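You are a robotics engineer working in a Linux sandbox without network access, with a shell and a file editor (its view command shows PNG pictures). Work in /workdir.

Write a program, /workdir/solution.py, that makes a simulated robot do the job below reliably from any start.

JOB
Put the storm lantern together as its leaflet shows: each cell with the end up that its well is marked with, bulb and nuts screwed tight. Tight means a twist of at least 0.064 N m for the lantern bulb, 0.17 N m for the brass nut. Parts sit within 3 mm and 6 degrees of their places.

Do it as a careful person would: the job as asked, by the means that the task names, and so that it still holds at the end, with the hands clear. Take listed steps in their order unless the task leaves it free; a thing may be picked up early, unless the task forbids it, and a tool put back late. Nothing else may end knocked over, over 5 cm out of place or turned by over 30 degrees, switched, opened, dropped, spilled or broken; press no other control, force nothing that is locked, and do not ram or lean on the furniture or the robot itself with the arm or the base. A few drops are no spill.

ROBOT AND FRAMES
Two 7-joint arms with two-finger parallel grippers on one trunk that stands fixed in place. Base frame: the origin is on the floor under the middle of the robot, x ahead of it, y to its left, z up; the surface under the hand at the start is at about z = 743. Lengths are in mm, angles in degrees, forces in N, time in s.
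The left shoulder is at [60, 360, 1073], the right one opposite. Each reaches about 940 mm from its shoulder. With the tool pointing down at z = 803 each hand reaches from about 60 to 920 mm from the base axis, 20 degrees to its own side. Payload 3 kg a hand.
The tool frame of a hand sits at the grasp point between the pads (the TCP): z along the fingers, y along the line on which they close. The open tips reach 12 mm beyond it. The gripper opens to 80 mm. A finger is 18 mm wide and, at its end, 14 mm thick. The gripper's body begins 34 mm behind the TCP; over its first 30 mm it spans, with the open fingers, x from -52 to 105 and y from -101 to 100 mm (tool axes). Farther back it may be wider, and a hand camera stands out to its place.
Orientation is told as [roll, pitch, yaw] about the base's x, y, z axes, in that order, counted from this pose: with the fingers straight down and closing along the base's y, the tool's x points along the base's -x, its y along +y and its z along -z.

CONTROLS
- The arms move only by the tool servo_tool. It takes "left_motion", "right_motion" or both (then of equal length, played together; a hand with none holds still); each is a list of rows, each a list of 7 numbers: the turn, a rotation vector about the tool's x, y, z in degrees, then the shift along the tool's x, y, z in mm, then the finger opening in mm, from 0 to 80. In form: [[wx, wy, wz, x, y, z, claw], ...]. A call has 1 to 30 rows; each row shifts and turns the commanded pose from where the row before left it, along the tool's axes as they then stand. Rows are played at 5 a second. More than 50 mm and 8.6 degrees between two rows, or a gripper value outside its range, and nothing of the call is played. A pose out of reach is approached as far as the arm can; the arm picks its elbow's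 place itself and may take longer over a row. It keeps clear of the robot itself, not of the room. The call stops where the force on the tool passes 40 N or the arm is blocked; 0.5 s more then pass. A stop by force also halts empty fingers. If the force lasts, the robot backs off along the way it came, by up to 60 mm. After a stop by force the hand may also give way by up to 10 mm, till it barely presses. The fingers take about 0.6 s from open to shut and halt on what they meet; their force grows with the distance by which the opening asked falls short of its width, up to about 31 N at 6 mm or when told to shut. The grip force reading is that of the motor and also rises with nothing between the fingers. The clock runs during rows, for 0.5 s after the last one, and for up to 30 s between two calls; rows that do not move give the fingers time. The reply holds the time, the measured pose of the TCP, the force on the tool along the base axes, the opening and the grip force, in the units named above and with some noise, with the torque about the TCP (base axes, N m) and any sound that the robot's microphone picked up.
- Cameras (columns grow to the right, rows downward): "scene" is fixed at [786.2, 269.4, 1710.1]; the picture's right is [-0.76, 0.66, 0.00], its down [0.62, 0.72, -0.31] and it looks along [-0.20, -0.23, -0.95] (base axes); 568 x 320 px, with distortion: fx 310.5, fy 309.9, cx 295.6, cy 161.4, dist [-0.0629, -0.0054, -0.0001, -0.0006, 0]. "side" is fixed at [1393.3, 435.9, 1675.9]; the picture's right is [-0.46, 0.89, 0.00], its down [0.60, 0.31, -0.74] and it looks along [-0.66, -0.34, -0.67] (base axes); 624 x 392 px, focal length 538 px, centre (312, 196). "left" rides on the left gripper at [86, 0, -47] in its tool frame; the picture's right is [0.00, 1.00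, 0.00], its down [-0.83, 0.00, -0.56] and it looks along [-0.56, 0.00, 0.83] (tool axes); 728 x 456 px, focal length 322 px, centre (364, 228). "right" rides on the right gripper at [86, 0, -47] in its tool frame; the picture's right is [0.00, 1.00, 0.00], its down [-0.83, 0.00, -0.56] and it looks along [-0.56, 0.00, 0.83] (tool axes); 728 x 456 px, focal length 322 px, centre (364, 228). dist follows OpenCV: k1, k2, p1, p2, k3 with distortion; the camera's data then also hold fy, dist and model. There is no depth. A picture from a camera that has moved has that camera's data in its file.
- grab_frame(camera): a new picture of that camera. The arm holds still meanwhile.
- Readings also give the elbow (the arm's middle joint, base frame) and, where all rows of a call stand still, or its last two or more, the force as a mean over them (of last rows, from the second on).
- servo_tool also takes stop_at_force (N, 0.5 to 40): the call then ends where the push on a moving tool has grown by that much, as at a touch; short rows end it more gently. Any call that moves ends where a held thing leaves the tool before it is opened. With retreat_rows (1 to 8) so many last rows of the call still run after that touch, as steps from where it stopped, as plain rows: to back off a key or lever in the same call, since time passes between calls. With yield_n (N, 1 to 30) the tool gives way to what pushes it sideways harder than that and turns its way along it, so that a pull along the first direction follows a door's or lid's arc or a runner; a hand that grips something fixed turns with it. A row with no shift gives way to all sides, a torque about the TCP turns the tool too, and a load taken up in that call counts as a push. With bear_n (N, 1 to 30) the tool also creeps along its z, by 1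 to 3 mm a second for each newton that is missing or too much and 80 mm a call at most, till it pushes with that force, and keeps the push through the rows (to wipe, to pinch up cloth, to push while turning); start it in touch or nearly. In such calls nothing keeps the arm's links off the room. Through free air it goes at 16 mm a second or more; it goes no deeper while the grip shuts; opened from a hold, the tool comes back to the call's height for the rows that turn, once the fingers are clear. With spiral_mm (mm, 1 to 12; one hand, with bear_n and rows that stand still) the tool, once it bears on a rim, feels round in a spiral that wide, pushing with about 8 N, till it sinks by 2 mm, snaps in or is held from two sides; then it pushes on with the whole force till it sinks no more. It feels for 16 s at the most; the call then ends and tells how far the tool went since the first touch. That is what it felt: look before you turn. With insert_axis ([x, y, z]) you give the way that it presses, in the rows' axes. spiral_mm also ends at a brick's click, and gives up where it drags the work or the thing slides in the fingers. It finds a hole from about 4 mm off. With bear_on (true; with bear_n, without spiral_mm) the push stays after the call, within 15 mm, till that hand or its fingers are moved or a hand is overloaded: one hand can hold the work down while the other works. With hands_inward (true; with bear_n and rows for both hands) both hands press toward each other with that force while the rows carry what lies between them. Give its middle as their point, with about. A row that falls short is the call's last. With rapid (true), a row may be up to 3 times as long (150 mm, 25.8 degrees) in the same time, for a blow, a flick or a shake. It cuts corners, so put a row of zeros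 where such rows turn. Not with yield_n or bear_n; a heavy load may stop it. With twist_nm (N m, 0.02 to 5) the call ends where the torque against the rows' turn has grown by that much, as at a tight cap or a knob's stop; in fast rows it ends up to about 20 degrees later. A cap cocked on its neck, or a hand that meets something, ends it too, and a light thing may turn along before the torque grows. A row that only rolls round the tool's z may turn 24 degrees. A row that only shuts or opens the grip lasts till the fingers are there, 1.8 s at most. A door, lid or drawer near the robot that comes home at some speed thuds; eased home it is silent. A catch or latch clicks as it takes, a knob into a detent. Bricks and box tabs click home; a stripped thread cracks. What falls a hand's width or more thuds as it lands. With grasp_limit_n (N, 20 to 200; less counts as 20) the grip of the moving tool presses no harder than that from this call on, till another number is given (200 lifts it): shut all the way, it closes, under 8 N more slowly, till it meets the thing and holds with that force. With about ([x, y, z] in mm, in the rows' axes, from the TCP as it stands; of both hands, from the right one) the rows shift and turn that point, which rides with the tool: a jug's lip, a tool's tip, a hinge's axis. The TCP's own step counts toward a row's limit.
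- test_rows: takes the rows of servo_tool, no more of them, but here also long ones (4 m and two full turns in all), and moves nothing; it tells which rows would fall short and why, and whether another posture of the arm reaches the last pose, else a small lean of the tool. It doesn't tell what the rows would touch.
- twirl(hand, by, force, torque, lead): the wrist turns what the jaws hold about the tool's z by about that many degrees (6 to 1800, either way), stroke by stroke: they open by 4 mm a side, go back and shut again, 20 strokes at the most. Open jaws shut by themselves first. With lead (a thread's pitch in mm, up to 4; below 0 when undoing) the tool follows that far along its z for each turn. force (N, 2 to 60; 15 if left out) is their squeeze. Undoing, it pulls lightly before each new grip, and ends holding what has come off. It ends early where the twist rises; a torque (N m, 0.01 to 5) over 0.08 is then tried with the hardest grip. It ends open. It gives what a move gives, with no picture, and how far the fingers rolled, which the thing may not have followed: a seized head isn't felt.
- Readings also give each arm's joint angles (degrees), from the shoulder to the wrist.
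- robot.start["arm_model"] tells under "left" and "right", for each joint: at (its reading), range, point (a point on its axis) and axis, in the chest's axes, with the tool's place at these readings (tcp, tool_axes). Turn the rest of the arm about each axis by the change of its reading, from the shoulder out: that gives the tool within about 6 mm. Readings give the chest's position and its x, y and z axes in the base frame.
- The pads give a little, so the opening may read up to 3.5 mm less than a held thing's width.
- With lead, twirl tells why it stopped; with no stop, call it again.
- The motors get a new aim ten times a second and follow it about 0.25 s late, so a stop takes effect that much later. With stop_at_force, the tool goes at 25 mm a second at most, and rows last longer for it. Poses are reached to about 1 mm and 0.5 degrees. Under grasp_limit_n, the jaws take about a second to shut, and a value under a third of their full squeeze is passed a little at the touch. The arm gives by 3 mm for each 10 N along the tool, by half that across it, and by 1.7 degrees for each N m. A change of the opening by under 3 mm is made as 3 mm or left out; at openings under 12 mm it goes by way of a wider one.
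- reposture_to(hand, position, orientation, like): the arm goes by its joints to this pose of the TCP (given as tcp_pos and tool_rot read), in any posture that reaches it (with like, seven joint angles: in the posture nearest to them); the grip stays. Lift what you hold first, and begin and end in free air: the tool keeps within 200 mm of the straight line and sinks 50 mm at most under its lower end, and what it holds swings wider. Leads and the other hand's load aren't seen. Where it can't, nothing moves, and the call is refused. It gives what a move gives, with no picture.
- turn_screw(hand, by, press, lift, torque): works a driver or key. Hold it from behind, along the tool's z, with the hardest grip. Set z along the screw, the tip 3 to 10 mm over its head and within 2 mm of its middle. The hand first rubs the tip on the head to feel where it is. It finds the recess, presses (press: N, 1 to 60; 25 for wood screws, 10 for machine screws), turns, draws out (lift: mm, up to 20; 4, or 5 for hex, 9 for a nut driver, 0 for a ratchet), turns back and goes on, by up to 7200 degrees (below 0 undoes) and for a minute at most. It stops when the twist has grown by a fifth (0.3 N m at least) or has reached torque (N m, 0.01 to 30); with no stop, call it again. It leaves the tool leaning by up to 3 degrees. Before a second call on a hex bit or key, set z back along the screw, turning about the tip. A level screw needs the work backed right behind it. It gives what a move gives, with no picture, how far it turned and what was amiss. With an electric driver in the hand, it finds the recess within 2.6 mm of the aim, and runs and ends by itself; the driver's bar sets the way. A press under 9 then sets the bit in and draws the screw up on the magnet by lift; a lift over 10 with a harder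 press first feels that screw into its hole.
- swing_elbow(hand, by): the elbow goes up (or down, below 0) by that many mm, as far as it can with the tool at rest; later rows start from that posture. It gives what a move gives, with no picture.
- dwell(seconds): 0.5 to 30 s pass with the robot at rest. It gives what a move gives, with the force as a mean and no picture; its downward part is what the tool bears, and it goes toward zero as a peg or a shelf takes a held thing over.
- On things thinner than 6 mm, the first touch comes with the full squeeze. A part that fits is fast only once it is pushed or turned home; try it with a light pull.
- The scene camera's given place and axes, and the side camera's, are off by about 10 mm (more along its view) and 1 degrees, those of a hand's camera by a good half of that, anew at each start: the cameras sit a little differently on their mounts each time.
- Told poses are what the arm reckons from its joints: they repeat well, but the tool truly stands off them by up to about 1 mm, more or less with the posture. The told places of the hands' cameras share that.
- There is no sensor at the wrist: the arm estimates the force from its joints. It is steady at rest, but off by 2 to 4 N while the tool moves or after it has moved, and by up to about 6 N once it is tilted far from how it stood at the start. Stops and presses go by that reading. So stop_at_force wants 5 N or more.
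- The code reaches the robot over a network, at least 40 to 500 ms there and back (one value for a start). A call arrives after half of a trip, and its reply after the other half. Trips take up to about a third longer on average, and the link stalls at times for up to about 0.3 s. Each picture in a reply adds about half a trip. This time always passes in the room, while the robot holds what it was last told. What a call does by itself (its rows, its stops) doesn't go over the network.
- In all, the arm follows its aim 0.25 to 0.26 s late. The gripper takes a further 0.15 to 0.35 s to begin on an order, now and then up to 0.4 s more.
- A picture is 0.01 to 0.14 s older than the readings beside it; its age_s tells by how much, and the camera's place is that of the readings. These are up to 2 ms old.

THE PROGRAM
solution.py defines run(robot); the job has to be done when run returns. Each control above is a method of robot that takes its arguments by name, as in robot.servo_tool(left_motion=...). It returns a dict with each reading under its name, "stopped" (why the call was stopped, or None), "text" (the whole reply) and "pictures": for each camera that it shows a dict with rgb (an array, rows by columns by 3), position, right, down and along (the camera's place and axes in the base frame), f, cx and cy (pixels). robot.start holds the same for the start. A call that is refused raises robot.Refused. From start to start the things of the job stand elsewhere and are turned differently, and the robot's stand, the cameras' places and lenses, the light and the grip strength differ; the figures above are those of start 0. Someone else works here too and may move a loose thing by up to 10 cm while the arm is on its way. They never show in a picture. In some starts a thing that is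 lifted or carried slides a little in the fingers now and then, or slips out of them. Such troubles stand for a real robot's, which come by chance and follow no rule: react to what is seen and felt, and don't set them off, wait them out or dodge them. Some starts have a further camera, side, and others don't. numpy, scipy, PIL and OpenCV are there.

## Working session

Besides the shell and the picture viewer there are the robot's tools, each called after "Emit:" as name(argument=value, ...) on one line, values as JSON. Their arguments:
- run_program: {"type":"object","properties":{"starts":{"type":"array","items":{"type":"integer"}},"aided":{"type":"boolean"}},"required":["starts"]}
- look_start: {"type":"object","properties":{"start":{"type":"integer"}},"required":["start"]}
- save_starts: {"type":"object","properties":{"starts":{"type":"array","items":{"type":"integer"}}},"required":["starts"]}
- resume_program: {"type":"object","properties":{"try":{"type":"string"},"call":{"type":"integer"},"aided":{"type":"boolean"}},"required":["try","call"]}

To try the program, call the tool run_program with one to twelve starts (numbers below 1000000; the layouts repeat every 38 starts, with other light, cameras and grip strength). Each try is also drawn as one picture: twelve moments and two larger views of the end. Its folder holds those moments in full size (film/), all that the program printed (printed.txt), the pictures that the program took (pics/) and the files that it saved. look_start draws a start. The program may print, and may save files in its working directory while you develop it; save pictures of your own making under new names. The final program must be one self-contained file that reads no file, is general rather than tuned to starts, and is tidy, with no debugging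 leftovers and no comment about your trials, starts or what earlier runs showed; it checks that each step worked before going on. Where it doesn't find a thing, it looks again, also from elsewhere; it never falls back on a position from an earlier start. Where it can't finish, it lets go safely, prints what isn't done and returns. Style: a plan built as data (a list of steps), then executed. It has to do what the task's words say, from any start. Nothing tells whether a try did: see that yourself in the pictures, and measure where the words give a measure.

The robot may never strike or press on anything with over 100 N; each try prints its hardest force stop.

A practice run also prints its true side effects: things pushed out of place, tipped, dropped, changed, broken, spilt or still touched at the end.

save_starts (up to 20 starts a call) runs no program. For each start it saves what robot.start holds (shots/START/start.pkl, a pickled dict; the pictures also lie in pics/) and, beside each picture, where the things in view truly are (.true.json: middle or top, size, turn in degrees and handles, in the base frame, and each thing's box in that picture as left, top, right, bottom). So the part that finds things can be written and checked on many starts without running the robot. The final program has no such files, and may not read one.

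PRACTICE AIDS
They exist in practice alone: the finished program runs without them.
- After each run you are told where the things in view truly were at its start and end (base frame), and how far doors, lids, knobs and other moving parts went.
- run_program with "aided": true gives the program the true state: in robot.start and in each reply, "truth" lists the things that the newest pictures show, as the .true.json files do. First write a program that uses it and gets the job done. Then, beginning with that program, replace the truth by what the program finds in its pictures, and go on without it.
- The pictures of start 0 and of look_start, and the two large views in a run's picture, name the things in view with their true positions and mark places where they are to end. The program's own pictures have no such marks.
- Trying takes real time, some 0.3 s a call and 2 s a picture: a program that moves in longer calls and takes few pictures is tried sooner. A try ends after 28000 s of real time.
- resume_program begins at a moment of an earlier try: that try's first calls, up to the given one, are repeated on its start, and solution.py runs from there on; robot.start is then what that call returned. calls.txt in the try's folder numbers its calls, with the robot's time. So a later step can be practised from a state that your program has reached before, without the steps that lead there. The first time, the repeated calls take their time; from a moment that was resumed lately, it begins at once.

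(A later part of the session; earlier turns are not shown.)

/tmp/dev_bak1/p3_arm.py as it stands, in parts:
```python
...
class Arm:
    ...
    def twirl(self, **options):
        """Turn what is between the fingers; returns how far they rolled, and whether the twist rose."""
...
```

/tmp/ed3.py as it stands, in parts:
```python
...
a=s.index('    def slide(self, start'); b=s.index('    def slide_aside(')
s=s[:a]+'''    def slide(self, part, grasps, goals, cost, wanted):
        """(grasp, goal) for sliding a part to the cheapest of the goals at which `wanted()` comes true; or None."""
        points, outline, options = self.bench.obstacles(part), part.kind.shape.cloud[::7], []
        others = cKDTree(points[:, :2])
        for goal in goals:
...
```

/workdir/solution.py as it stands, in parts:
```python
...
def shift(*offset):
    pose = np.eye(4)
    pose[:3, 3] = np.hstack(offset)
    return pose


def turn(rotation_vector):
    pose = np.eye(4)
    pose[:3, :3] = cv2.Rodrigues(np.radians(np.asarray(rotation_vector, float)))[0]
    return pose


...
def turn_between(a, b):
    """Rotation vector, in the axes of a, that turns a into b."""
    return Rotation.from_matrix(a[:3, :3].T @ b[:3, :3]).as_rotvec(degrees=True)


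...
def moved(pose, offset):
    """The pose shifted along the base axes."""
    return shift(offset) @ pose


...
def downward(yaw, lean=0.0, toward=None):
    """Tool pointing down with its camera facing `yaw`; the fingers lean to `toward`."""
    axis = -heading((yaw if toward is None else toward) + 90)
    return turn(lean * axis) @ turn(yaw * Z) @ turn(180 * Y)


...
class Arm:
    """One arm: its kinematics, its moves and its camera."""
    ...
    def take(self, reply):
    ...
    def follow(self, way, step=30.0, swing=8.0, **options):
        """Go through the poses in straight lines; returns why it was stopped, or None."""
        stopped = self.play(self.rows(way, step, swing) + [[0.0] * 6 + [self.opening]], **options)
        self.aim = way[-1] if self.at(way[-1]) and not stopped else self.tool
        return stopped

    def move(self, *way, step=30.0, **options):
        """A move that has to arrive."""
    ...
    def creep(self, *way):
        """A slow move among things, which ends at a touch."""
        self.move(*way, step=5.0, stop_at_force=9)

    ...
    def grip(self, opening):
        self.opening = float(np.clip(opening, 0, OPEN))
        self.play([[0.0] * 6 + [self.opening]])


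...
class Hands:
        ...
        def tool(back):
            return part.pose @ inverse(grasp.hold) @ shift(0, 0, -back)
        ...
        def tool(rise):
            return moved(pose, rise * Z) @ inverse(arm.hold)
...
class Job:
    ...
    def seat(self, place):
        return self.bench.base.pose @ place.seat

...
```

```bash
cd /workdir; cat > /tmp/probe.py <<'E'


def run(robot):
    arms=[Arm(robot,s) for s in ('left','right')]
    arm=min(arms,key=lambda a:a.tool[2,3]); arm.opening=wide=float(round(arm.width))
    def truth():
        r=robot.grab_frame(camera=arm.side); return r['truth'] or []
    def state():
        return [(t['name'][-4:],t['centre'][:2],t['yaw']) for t in truth() if t['name'] in('brass nut','lantern bulb','lantern base') and t['centre'][2]>800]
    def trial(start,level,shut):
        arm.grip(wide); arm.move(start); zero=[]
        for _ in range(6): arm.grip(wide); zero.append(arm.twist)
        arm.grip(0 if shut else wide)
        for _ in range(12):
            slack=arm.twist-np.mean(zero)
            if abs(slack)<0.03: break
            arm.grip(arm.opening)
        s=arm.follow([start@turn(40*Z)],swing=1.5,twist_nm=float(max(.03,level+slack)))
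        rolled=turn_between(start,arm.tool)[2]; arm.grip(wide)
        return '%.0f%s'%(rolled,'*' if s else '')
    def test(levels,need):
        start=arm.aim@turn(-70*Z)
        print('before',state())
        for level in levels:
            print(' level',level,'open',[trial(start,level,0) for _ in range(4)],'shut',[trial(start,level,1) for _ in range(4)],state())
        arm.move(start@turn(35*Z))
        r=robot.twirl(hand=arm.side,by=30,torque=need,lead=1); arm.take(r); arm.aim=arm.tool; arm.grip(wide)
        print(' twirl',r['stopped'],r['text'].split('chest axes')[-1][-400:],state())
        arm.move(start@turn(70*Z))
    print(arm.side,arm.tool[:3,3],wide)
    nuts=[np.array(t['centre']) for t in truth() if t['name']=='brass nut' and t['centre'][2]>800]
    if not nuts:
        return test((0.13,0.2),0.1)
    test((0.2,0.28),0.2)
    nuts.sort(key=lambda c:np.linalg.norm(c-arm.tool[:3,3]))
    if len(nuts)==2:
        goal=moved(arm.aim,nuts[1]-nuts[0]); arm.move(moved(arm.aim,65*Z),moved(goal,65*Z)); arm.creep(goal)
        test((0.2,0.28),0.2)
E
cat dev/final_v3.py /tmp/probe.py > solution.py; python3 -m py_compile solution.py; sed -n 395,450p runs/055_start205/calls.txt | tr '\n' ';'
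```

```text
395 669.5 s servo_tool;396 669.5 s grab_frame;397 671.8 s servo_tool;398 674.8 s reposture_to;399 674.9 s grab_frame;400 680.0 s servo_tool;401 680.9 s servo_tool;402 681.0 s grab_frame;403 683.9 s servo_tool;404 684.9 s servo_tool;405 686.5 s servo_tool;406 688.9 s servo_tool;407 688.9 s grab_frame;408 690.9 s servo_tool;409 695.2 s reposture_to;410 695.5 s grab_frame;411 697.8 s servo_tool;412 697.9 s grab_frame;413 701.4 s servo_tool;414 701.4 s grab_frame;415 702.9 s servo_tool;416 703.8 s servo_tool;417 706.4 s servo_tool;418 707.5 s servo_tool;419 710.1 s servo_tool;420 711.3 s servo_tool;421 712.5 s servo_tool;422 713.6 s servo_tool;423 714.6 s servo_tool;424 714.6 s grab_frame;425 716.9 s servo_tool;426 719.5 s reposture_to;427 719.5 s grab_frame;428 725.4 s servo_tool;429 725.5 s grab_frame;430 728.4 s servo_tool;431 729.4 s servo_tool;432 730.5 s servo_tool;433 732.3 s servo_tool;434 732.4 s grab_frame;435 734.2 s servo_tool;436 736.7 s reposture_to;437 736.7 s grab_frame;438 737.9 s servo_tool;439 737.9 s grab_frame;440 740.7 s servo_tool;441 741.6 s servo_tool;442 741.7 s grab_frame;443 747.8 s servo_tool;444 748.7 s servo_tool;445 748.8 s grab_frame;446 750.4 s servo_tool;447 752.9 s servo_tool;448 754.3 s servo_tool;449 756.6 s servo_tool;450 757.7 s servo_tool;
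```

Emit:
resume_program(try="055_start205", call=736, aided=true)

```text
start 205: the program ran to its end; ended at 1708 s after 438 calls; force stops 0; side effects: none; picture: runs/057_start205/film.png
truly, at the start (base frame, mm): lantern base middle [577.0, -18.0, 829.0], turned -112.0 degrees; lantern cell middle [777.0, 202.0, 774.0], turned -177.0 degrees; lantern cell middle [690.0, 71.0, 774.0], turned 128.0 degrees; lantern cell middle [828.0, 62.0, 774.0], turned -10.0 degrees; lantern cell middle [787.0, 144.0, 774.0], turned 91.0 degrees; battery lid middle [742.0, -23.0, 765.0], turned 180.0 degrees; reflector cone middle [622.0, 147.0, 751.0], turned -111.0 degrees; lantern globe middle [424.0, -82.0, 781.0], turned 140.0 degrees; lantern hood middle [367.0, 61.0, 770.0], turned 149.0 degrees; lantern bulb middle [245.0, 17.0, 758.0], turned -90.0 degrees; brass nut middle [568.0, 213.0, 751.0], turned 155.0 degrees; brass nut middle [445.0, 182.0, 751.0], turned 97.0 degrees; storm lantern leaflet middle [574.0, -290.0, 873.0], turned 175.0 degrees; spinner crank middle [700.0, -514.0, 1028.0], turned to 0.0 degrees (shut 0.0, open 360.0)
truly, at the end (base frame, mm): lantern base middle [577.0, -18.0, 829.0], turned -112.0 degrees; lantern cell middle [590.0, -48.0, 780.0], turned 141.0 degrees; lantern cell middle [564.0, 12.0, 780.0], turned 6.0 degrees; lantern cell middle [546.0, -30.0, 780.0], turned -7.0 degrees; lantern cell middle [607.0, -6.0, 780.0], turned 71.0 degrees; battery lid middle [577.0, -17.0, 813.0], turned -112.0 degrees; reflector cone middle [577.0, -17.0, 825.0], turned 77.0 degrees; lantern globe middle [578.0, -17.0, 855.0], turned -17.0 degrees; lantern hood middle [577.0, -17.0, 914.0], turned 68.0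 degrees; lantern bulb middle [577.0, -17.0, 850.0], turned -58.0 degrees; brass nut middle [600.0, 40.0, 906.0], turned -5.0 degrees; brass nut middle [554.0, -75.0, 906.0], turned 99.0 degrees; storm lantern leaflet middle [574.0, -290.0, 873.0], turned 175.0 degrees; large tier middle [907.0, 147.0, 756.0], turned -180.0 degrees; largest tier middle [915.0, -73.0, 756.0], turned 180.0 degrees; small tier middle [981.0, 43.0, 756.0], turned 180.0 degrees
truly, parts that move: spinner crank turns from 0 (shut) to 360 (open) degrees: 0 at the start, 0 to 0 on the way, 0 at the end
right [554.3 -75.5 919.3] 33.0
before [('base', [577.0, -18.0], -112.0), ('bulb', [577.0, -18.0], -58.0), (' nut', [600.0, 39.0], -4.0), (' nut', [554.0, -76.0], 99.0)]
 level 0.2 open ['40', '40', '40', '40'] shut ['11*', '14*', '12*', '10*'] [('base', [577.0, -18.0], -112.0), ('bulb', [577.0, -18.0], -58.0), (' nut', [600.0, 39.0], -4.0), (' nut', [554.0, -76.0], 99.0)]
 level 0.28 open ['40', '40', '40', '40'] shut ['40', '40', '13*', '14*'] [('base', [577.0, -18.0], -112.0), ('bulb', [577.0, -18.0], -58.0), (' nut', [601.0, 39.0], -4.0), (' nut', [554.0, -76.0], 99.0)]
 twirl the twist at the wrist rose to the torque asked for : [[1.0, 0.0, 0.0], [0.0, 1.0, 0.0], [0.0, 0.0, 1.0]]
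fingers rolled: 2.0
strokes: 2
stopped: the twist at the wrist rose to the torque asked for [('base', [577.0, -18.0], -112.0), ('bulb', [577.0, -18.0], -58.0), (' nut', [601.0, 39.0], -4.0), (' nut', [554.0, -76.0], 99.0)]
before [('base', [577.0, -18.0], -112.0), ('bulb', [577.0, -18.0], -58.0), (' nut', [601.0, 39.0], -4.0), (' nut', [554.0, -76.0], 99.0)]
 level 0.2 open ['40', '40', '40', '40'] shut ['25*', '0*', '1*', '-0*'] [('base', [577.0, -18.0], -112.0), ('bulb', [577.0, -18.0], -58.0), (' nut', [600.0, 39.0], -4.0), (' nut', [554.0, -76.0], 99.0)]
 level 0.28 open ['40', '40', '40', '40'] shut ['40', '0*', '40', '40'] [('base', [577.0, -18.0], -112.0), ('bulb', [577.0, -17.0], -58.0), (' nut', [600.0, 40.0], -5.0), (' nut', [554.0, -75.0], 99.0)]
 twirl None : [[1.0, 0.0, 0.0], [0.0, 1.0, 0.0], [0.0, 0.0, 1.0]]
fingers rolled: 30.0
strokes: 2 [('base', [577.0, -18.0], -112.0), ('bulb', [577.0, -17.0], -58.0), (' nut', [600.0, 40.0], -5.0), (' nut', [554.0, -75.0], 99.0)]
```

```bash
cd /workdir; sed -n 335,396p runs/055_start205/calls.txt | tr '\n' ';'
```

```text
335 580.0 s servo_tool;336 581.1 s servo_tool;337 583.0 s servo_tool;338 584.2 s servo_tool;339 586.0 s servo_tool;340 586.9 s servo_tool;341 588.9 s servo_tool;342 590.0 s servo_tool;343 591.9 s servo_tool;344 592.9 s servo_tool;345 594.8 s servo_tool;346 596.1 s servo_tool;347 597.8 s servo_tool;348 599.0 s servo_tool;349 600.9 s servo_tool;350 601.9 s servo_tool;351 603.6 s servo_tool;352 604.8 s servo_tool;353 606.7 s servo_tool;354 607.9 s servo_tool;355 609.6 s servo_tool;356 610.8 s servo_tool;357 612.8 s servo_tool;358 613.9 s servo_tool;359 615.7 s servo_tool;360 616.8 s servo_tool;361 618.8 s servo_tool;362 620.3 s servo_tool;363 621.5 s servo_tool;364 622.6 s servo_tool;365 624.0 s servo_tool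;366 625.1 s servo_tool;367 631.3 s servo_tool;368 632.2 s servo_tool;369 634.2 s servo_tool;370 635.4 s servo_tool;371 642.6 s servo_tool;372 643.7 s servo_tool;373 645.5 s servo_tool;374 646.6 s servo_tool;375 647.6 s servo_tool;376 648.7 s servo_tool;377 649.9 s servo_tool;378 651.1 s servo_tool;379 652.1 s servo_tool;380 653.1 s servo_tool;381 654.2 s servo_tool;382 655.4 s servo_tool;383 656.5 s servo_tool;384 657.4 s servo_tool;385 658.6 s servo_tool;386 659.7 s servo_tool;387 660.7 s servo_tool;388 661.9 s servo_tool;389 663.0 s servo_tool;390 664.2 s servo_tool;391 665.2 s servo_tool;392 666.2 s servo_tool;393 667.4 s servo_tool;394 668.5 s servo_tool;395 669.5 s servo_tool;396 669.5 s grab_frame;
```

```bash
cd /workdir; python3 - <<'E'
s=open('/tmp/probe.py').read()
s=s.replace("start=arm.aim@turn(-70*Z)","""seat=turn(-112*Z); across=seat@downward(180 if seat[:3,0]@arm.tool[:3,0]>0 else 0)
        start=shift(arm.aim[:3,3])@across@turn(-35*Z); print('roll',turn_between(arm.aim,start))""").replace("test((0.13,0.2),0.1)","test((0.15,0.22),0.1)")
open('/tmp/probe2.py','w').write(s)
E
cat dev/final_v3.py /tmp/probe2.py > solution.py; python3 -m py_compile solution.py
```

```text
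(no output)
```

Emit:
resume_program(try="055_start205", call=394, aided=true)

```text
start 205: the program ran to its end; ended at 870 s after 198 calls; force stops 0; side effects: none; picture: runs/058_start205/film.png
truly, at the start (base frame, mm): lantern base middle [577.0, -18.0, 829.0], turned -112.0 degrees; lantern cell middle [777.0, 202.0, 774.0], turned -177.0 degrees; lantern cell middle [690.0, 71.0, 774.0], turned 128.0 degrees; lantern cell middle [828.0, 62.0, 774.0], turned -10.0 degrees; lantern cell middle [787.0, 144.0, 774.0], turned 91.0 degrees; battery lid middle [742.0, -23.0, 765.0], turned 180.0 degrees; reflector cone middle [622.0, 147.0, 751.0], turned -111.0 degrees; lantern globe middle [424.0, -82.0, 781.0], turned 140.0 degrees; lantern hood middle [367.0, 61.0, 770.0], turned 149.0 degrees; lantern bulb middle [245.0, 17.0, 758.0], turned -90.0 degrees; brass nut middle [568.0, 213.0, 751.0], turned 155.0 degrees; brass nut middle [445.0, 182.0, 751.0], turned 97.0 degrees; storm lantern leaflet middle [574.0, -290.0, 873.0], turned 175.0 degrees; spinner crank middle [700.0, -514.0, 1028.0], turned to 0.0 degrees (shut 0.0, open 360.0)
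truly, at the end (base frame, mm): lantern base middle [577.0, -18.0, 829.0], turned -112.0 degrees; lantern cell middle [591.0, -48.0, 780.0], turned 141.0 degrees; lantern cell middle [565.0, 12.0, 780.0], turned 6.0 degrees; lantern cell middle [547.0, -31.0, 780.0], turned -7.0 degrees; lantern cell middle [607.0, -6.0, 780.0], turned 71.0 degrees; battery lid middle [577.0, -18.0, 813.0], turned -111.0 degrees; reflector cone middle [577.0, -18.0, 825.0], turned 78.0 degrees; lantern globe middle [424.0, -82.0, 781.0], turned 140.0 degrees; lantern hood middle [367.0, 61.0, 770.0], turned 149.0 degrees; lantern bulb middle [577.0, -18.0, 850.0], turned -57.0 degrees; brass nut middle [568.0, 213.0, 751.0], turned 155.0 degrees; brass nut middle [445.0, 182.0, 751.0], turned 97.0 degrees; storm lantern leaflet middle [574.0, -290.0, 873.0], turned 175.0 degrees; largest tier middle [915.0, -73.0, 756.0], turned 180.0 degrees; large tier middle [907.0, 147.0, 756.0], turned -180.0 degrees
truly, parts that move: spinner crank turns from 0 (shut) to 360 (open) degrees: 0 at the start, 0 to 0 on the way, 0 at the end
right [577.1 -17.2 949.2] 39.0
roll [-0.13334911 -0.28747424 12.900229  ]
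before [('base', [577.0, -18.0], -112.0), ('bulb', [577.0, -18.0], -57.0)]
 level 0.15 open ['40', '40', '40', '40'] shut ['6*', '40', '40', '40'] [('base', [577.0, -18.0], -112.0), ('bulb', [577.0, -18.0], -57.0)]
 level 0.22 open ['40', '40', '40', '40'] shut ['40', '40', '40', '40'] [('base', [577.0, -18.0], -112.0), ('bulb', [577.0, -18.0], -57.0)]
 twirl the jaws are shut, and hold nothing : [[1.0, 0.0, 0.0], [0.0, 1.0, 0.0], [0.0, 0.0, 1.0]]
fingers rolled: 0.0
strokes: 0
stopped: the jaws are shut, and hold nothing [('base', [577.0, -18.0], -112.0), ('bulb', [577.0, -18.0], -57.0)]
```

```bash
cd /workdir; cat dev/final_v3.py /tmp/probe2.py > solution.py; python3 -m py_compile solution.py; tail -12 solution.py
```

```text
        r=robot.twirl(hand=arm.side,by=30,torque=need,lead=1); arm.take(r); arm.aim=arm.tool; arm.grip(wide)
        print(' twirl',r['stopped'],r['text'].split('chest axes')[-1][-400:],state())
        arm.move(start@turn(70*Z))
    print(arm.side,arm.tool[:3,3],wide)
    nuts=[np.array(t['centre']) for t in truth() if t['name']=='brass nut' and t['centre'][2]>800]
    if not nuts:
        return test((0.15,0.22),0.1)
    test((0.2,0.28),0.2)
    nuts.sort(key=lambda c:np.linalg.norm(c-arm.tool[:3,3]))
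    if len(nuts)==2:
        goal=moved(arm.aim,nuts[1]-nuts[0]); arm.move(moved(arm.aim,65*Z),moved(goal,65*Z)); arm.creep(goal)
        test((0.2,0.28),0.2)
```

Emit:
resume_program(try="055_start205", call=392, aided=true)

```text
start 205: the program ran to its end; ended at 846 s after 185 calls; force stops 0; side effects: none; picture: runs/059_start205/film.png
truly, at the start (base frame, mm): lantern base middle [577.0, -18.0, 829.0], turned -112.0 degrees; lantern cell middle [777.0, 202.0, 774.0], turned -177.0 degrees; lantern cell middle [690.0, 71.0, 774.0], turned 128.0 degrees; lantern cell middle [828.0, 62.0, 774.0], turned -10.0 degrees; lantern cell middle [787.0, 144.0, 774.0], turned 91.0 degrees; battery lid middle [742.0, -23.0, 765.0], turned 180.0 degrees; reflector cone middle [622.0, 147.0, 751.0], turned -111.0 degrees; lantern globe middle [424.0, -82.0, 781.0], turned 140.0 degrees; lantern hood middle [367.0, 61.0, 770.0], turned 149.0 degrees; lantern bulb middle [245.0, 17.0, 758.0], turned -90.0 degrees; brass nut middle [568.0, 213.0, 751.0], turned 155.0 degrees; brass nut middle [445.0, 182.0, 751.0], turned 97.0 degrees; storm lantern leaflet middle [574.0, -290.0, 873.0], turned 175.0 degrees; spinner crank middle [700.0, -514.0, 1028.0], turned to 0.0 degrees (shut 0.0, open 360.0)
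truly, at the end (base frame, mm): lantern base middle [577.0, -18.0, 829.0], turned -112.0 degrees; lantern cell middle [591.0, -48.0, 780.0], turned 141.0 degrees; lantern cell middle [565.0, 12.0, 780.0], turned 6.0 degrees; lantern cell middle [547.0, -31.0, 780.0], turned -7.0 degrees; lantern cell middle [607.0, -6.0, 780.0], turned 71.0 degrees; battery lid middle [577.0, -18.0, 813.0], turned -111.0 degrees; reflector cone middle [578.0, -18.0, 825.0], turned 77.0 degrees; lantern globe middle [424.0, -82.0, 781.0], turned 140.0 degrees; lantern hood middle [367.0, 61.0, 770.0], turned 149.0 degrees; lantern bulb middle [577.0, -18.0, 850.0], turned -58.0 degrees; brass nut middle [568.0, 213.0, 751.0], turned 155.0 degrees; brass nut middle [445.0, 182.0, 751.0], turned 97.0 degrees; storm lantern leaflet middle [574.0, -290.0, 873.0], turned 175.0 degrees; largest tier middle [915.0, -73.0, 756.0], turned 180.0 degrees; large tier middle [907.0, 147.0, 756.0], turned -180.0 degrees; small tier middle [981.0, 43.0, 756.0], turned 180.0 degrees
truly, parts that move: spinner crank turns from 0 (shut) to 360 (open) degrees: 0 at the start, 0 to 0 on the way, 0 at the end
right [577.4 -17.6 870.2] 39.0
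roll [-0.13334911 -0.28747424 12.900229  ]
before [('base', [577.0, -18.0], -112.0), ('bulb', [577.0, -18.0], -57.0)]
 level 0.15 open ['15*', '40', '40', '40'] shut ['4*', '3*', '4*', '4*'] [('base', [577.0, -18.0], -112.0), ('bulb', [577.0, -18.0], -58.0)]
 level 0.22 open ['40', '40', '40', '40'] shut ['4*', '4*', '2*', '3*'] [('base', [577.0, -18.0], -112.0), ('bulb', [577.0, -18.0], -59.0)]
 twirl the twist at the wrist rose to the torque asked for : [[1.0, 0.0, 0.0], [0.0, 1.0, 0.0], [0.0, 0.0, 1.0]]
fingers rolled: 2.0
strokes: 2
stopped: the twist at the wrist rose to the torque asked for [('base', [577.0, -18.0], -112.0), ('bulb', [577.0, -18.0], -58.0)]
```

```bash
cd /workdir; cp dev/final_v3.py solution.py; md5sum solution.py runs/055_start205/solution.py
```

```text
ba7d68809e797fd985c9a392f9a16cd6  solution.py
ba7d68809e797fd985c9a392f9a16cd6  runs/055_start205/solution.py
```

```bash
cd /workdir; python3 -m py_compile solution.py && echo compiled; grep -nE "DEBUG|open\(|pickle|truth|imwrite|imread|np\.load|HARNESS|TODO|start [0-9]|trial|earlier run" solution.py; grep -n "print(" solution.py; awk 'length>140' solution.py | wc -l; python3 - <<'E'
import cv2,numpy as np
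ims=[]
for s in range(200,212):
    f=cv2.imread(f'/workdir/runs/055_start{s}/film.png'); im=cv2.resize(f[600:1000,0:640],(512,320),interpolation=cv2.INTER_AREA)
    cv2.putText(im,str(s),(4,30),0,0.8,(255,255,255),2); ims.append(im)
cv2.imwrite('/tmp/m.png',np.vstack([np.hstack(ims[i:i+3]) for i in range(0,12,3)]))
E
```

```text
compiled
607:    _, best, _ = max(tries, key=lambda trial: trial[0] + rate(trial[1], views, known, trial[2]))
1707:        def trial(hold, reach, slack):
1710:        score, hold = trial(arm.hold, 6, 1)
1712:            rivals = [trial(shift(x, 0, 0) @ turn(pitch * Y) @ arm.hold, 8, 2) for x in (-2, 0, 2) for pitch in range(-40, 41, 10)]
1713:            rival = max(trial(arm.hold, 24, 3), *rivals, key=lambda pair: pair[0])
2194:            print(f'Trouble as I {title}: {trouble}.')
2211:    print('Not done: ' + '; '.join(left) + '.' if left else 'The lantern is put together.')
0
```

View /tmp/m.png

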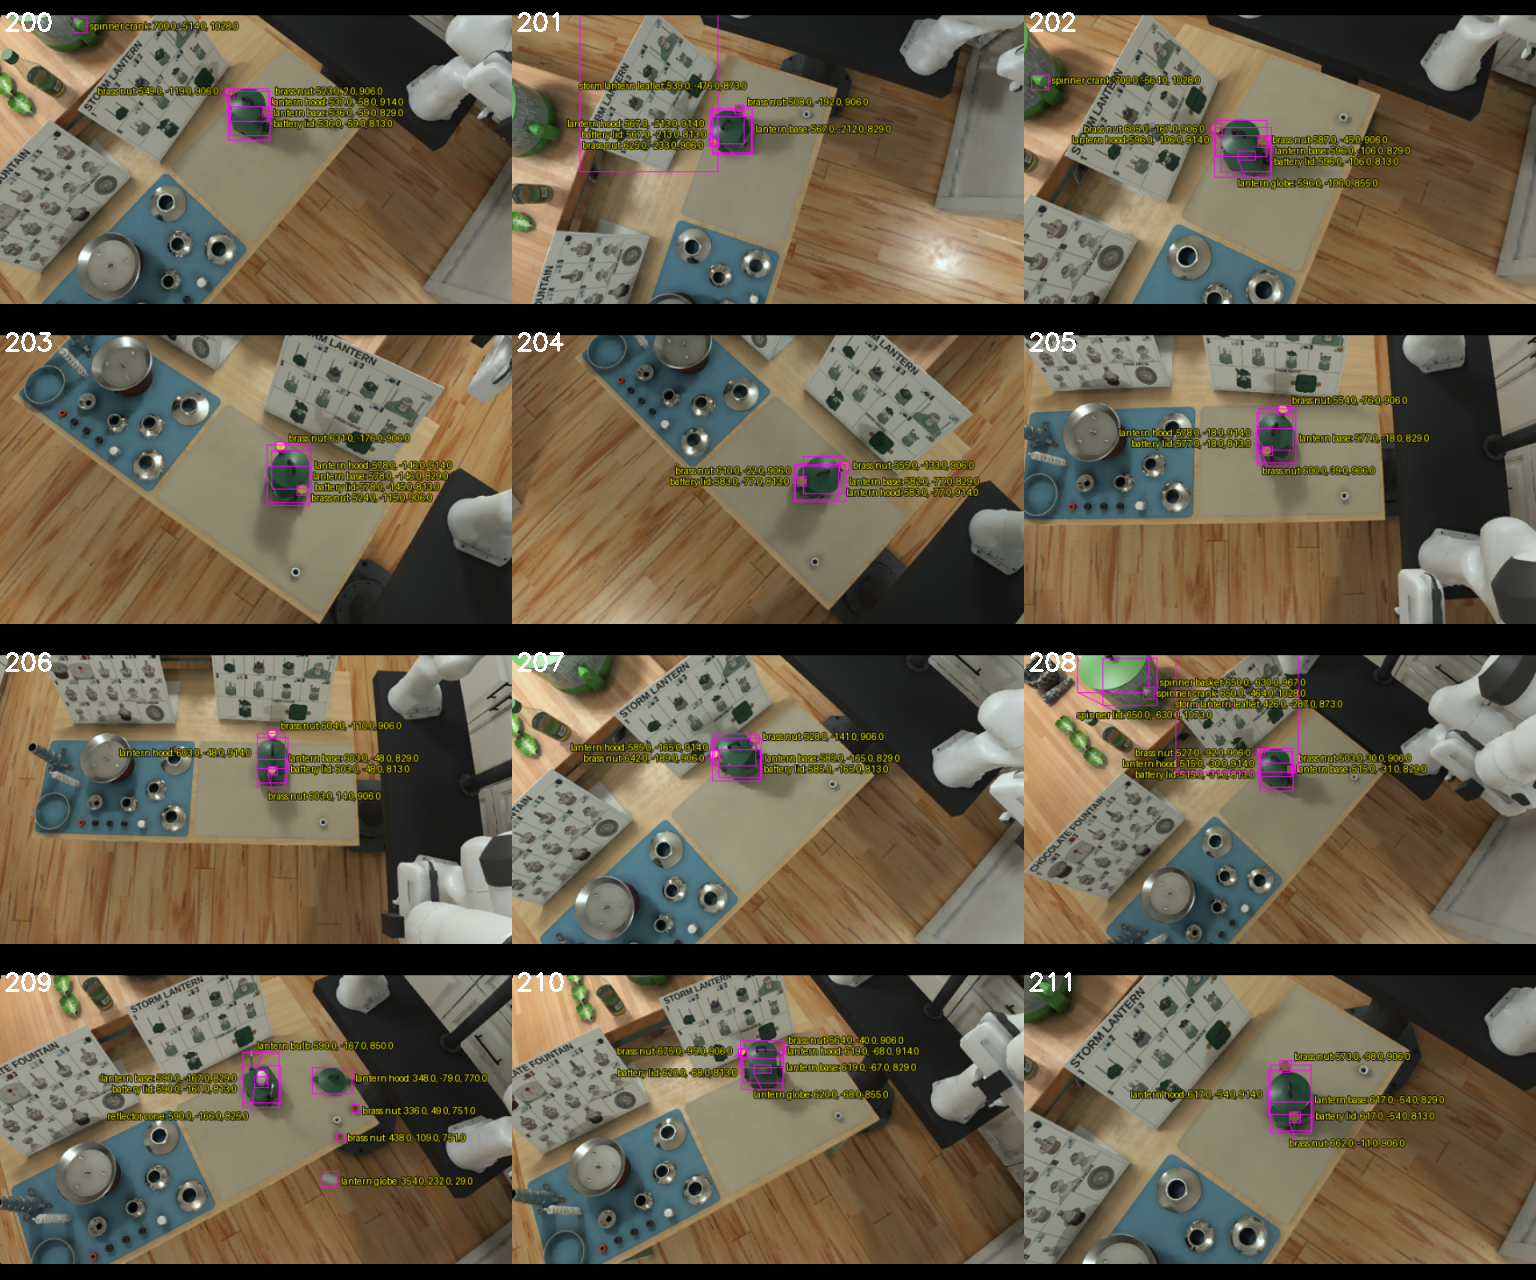

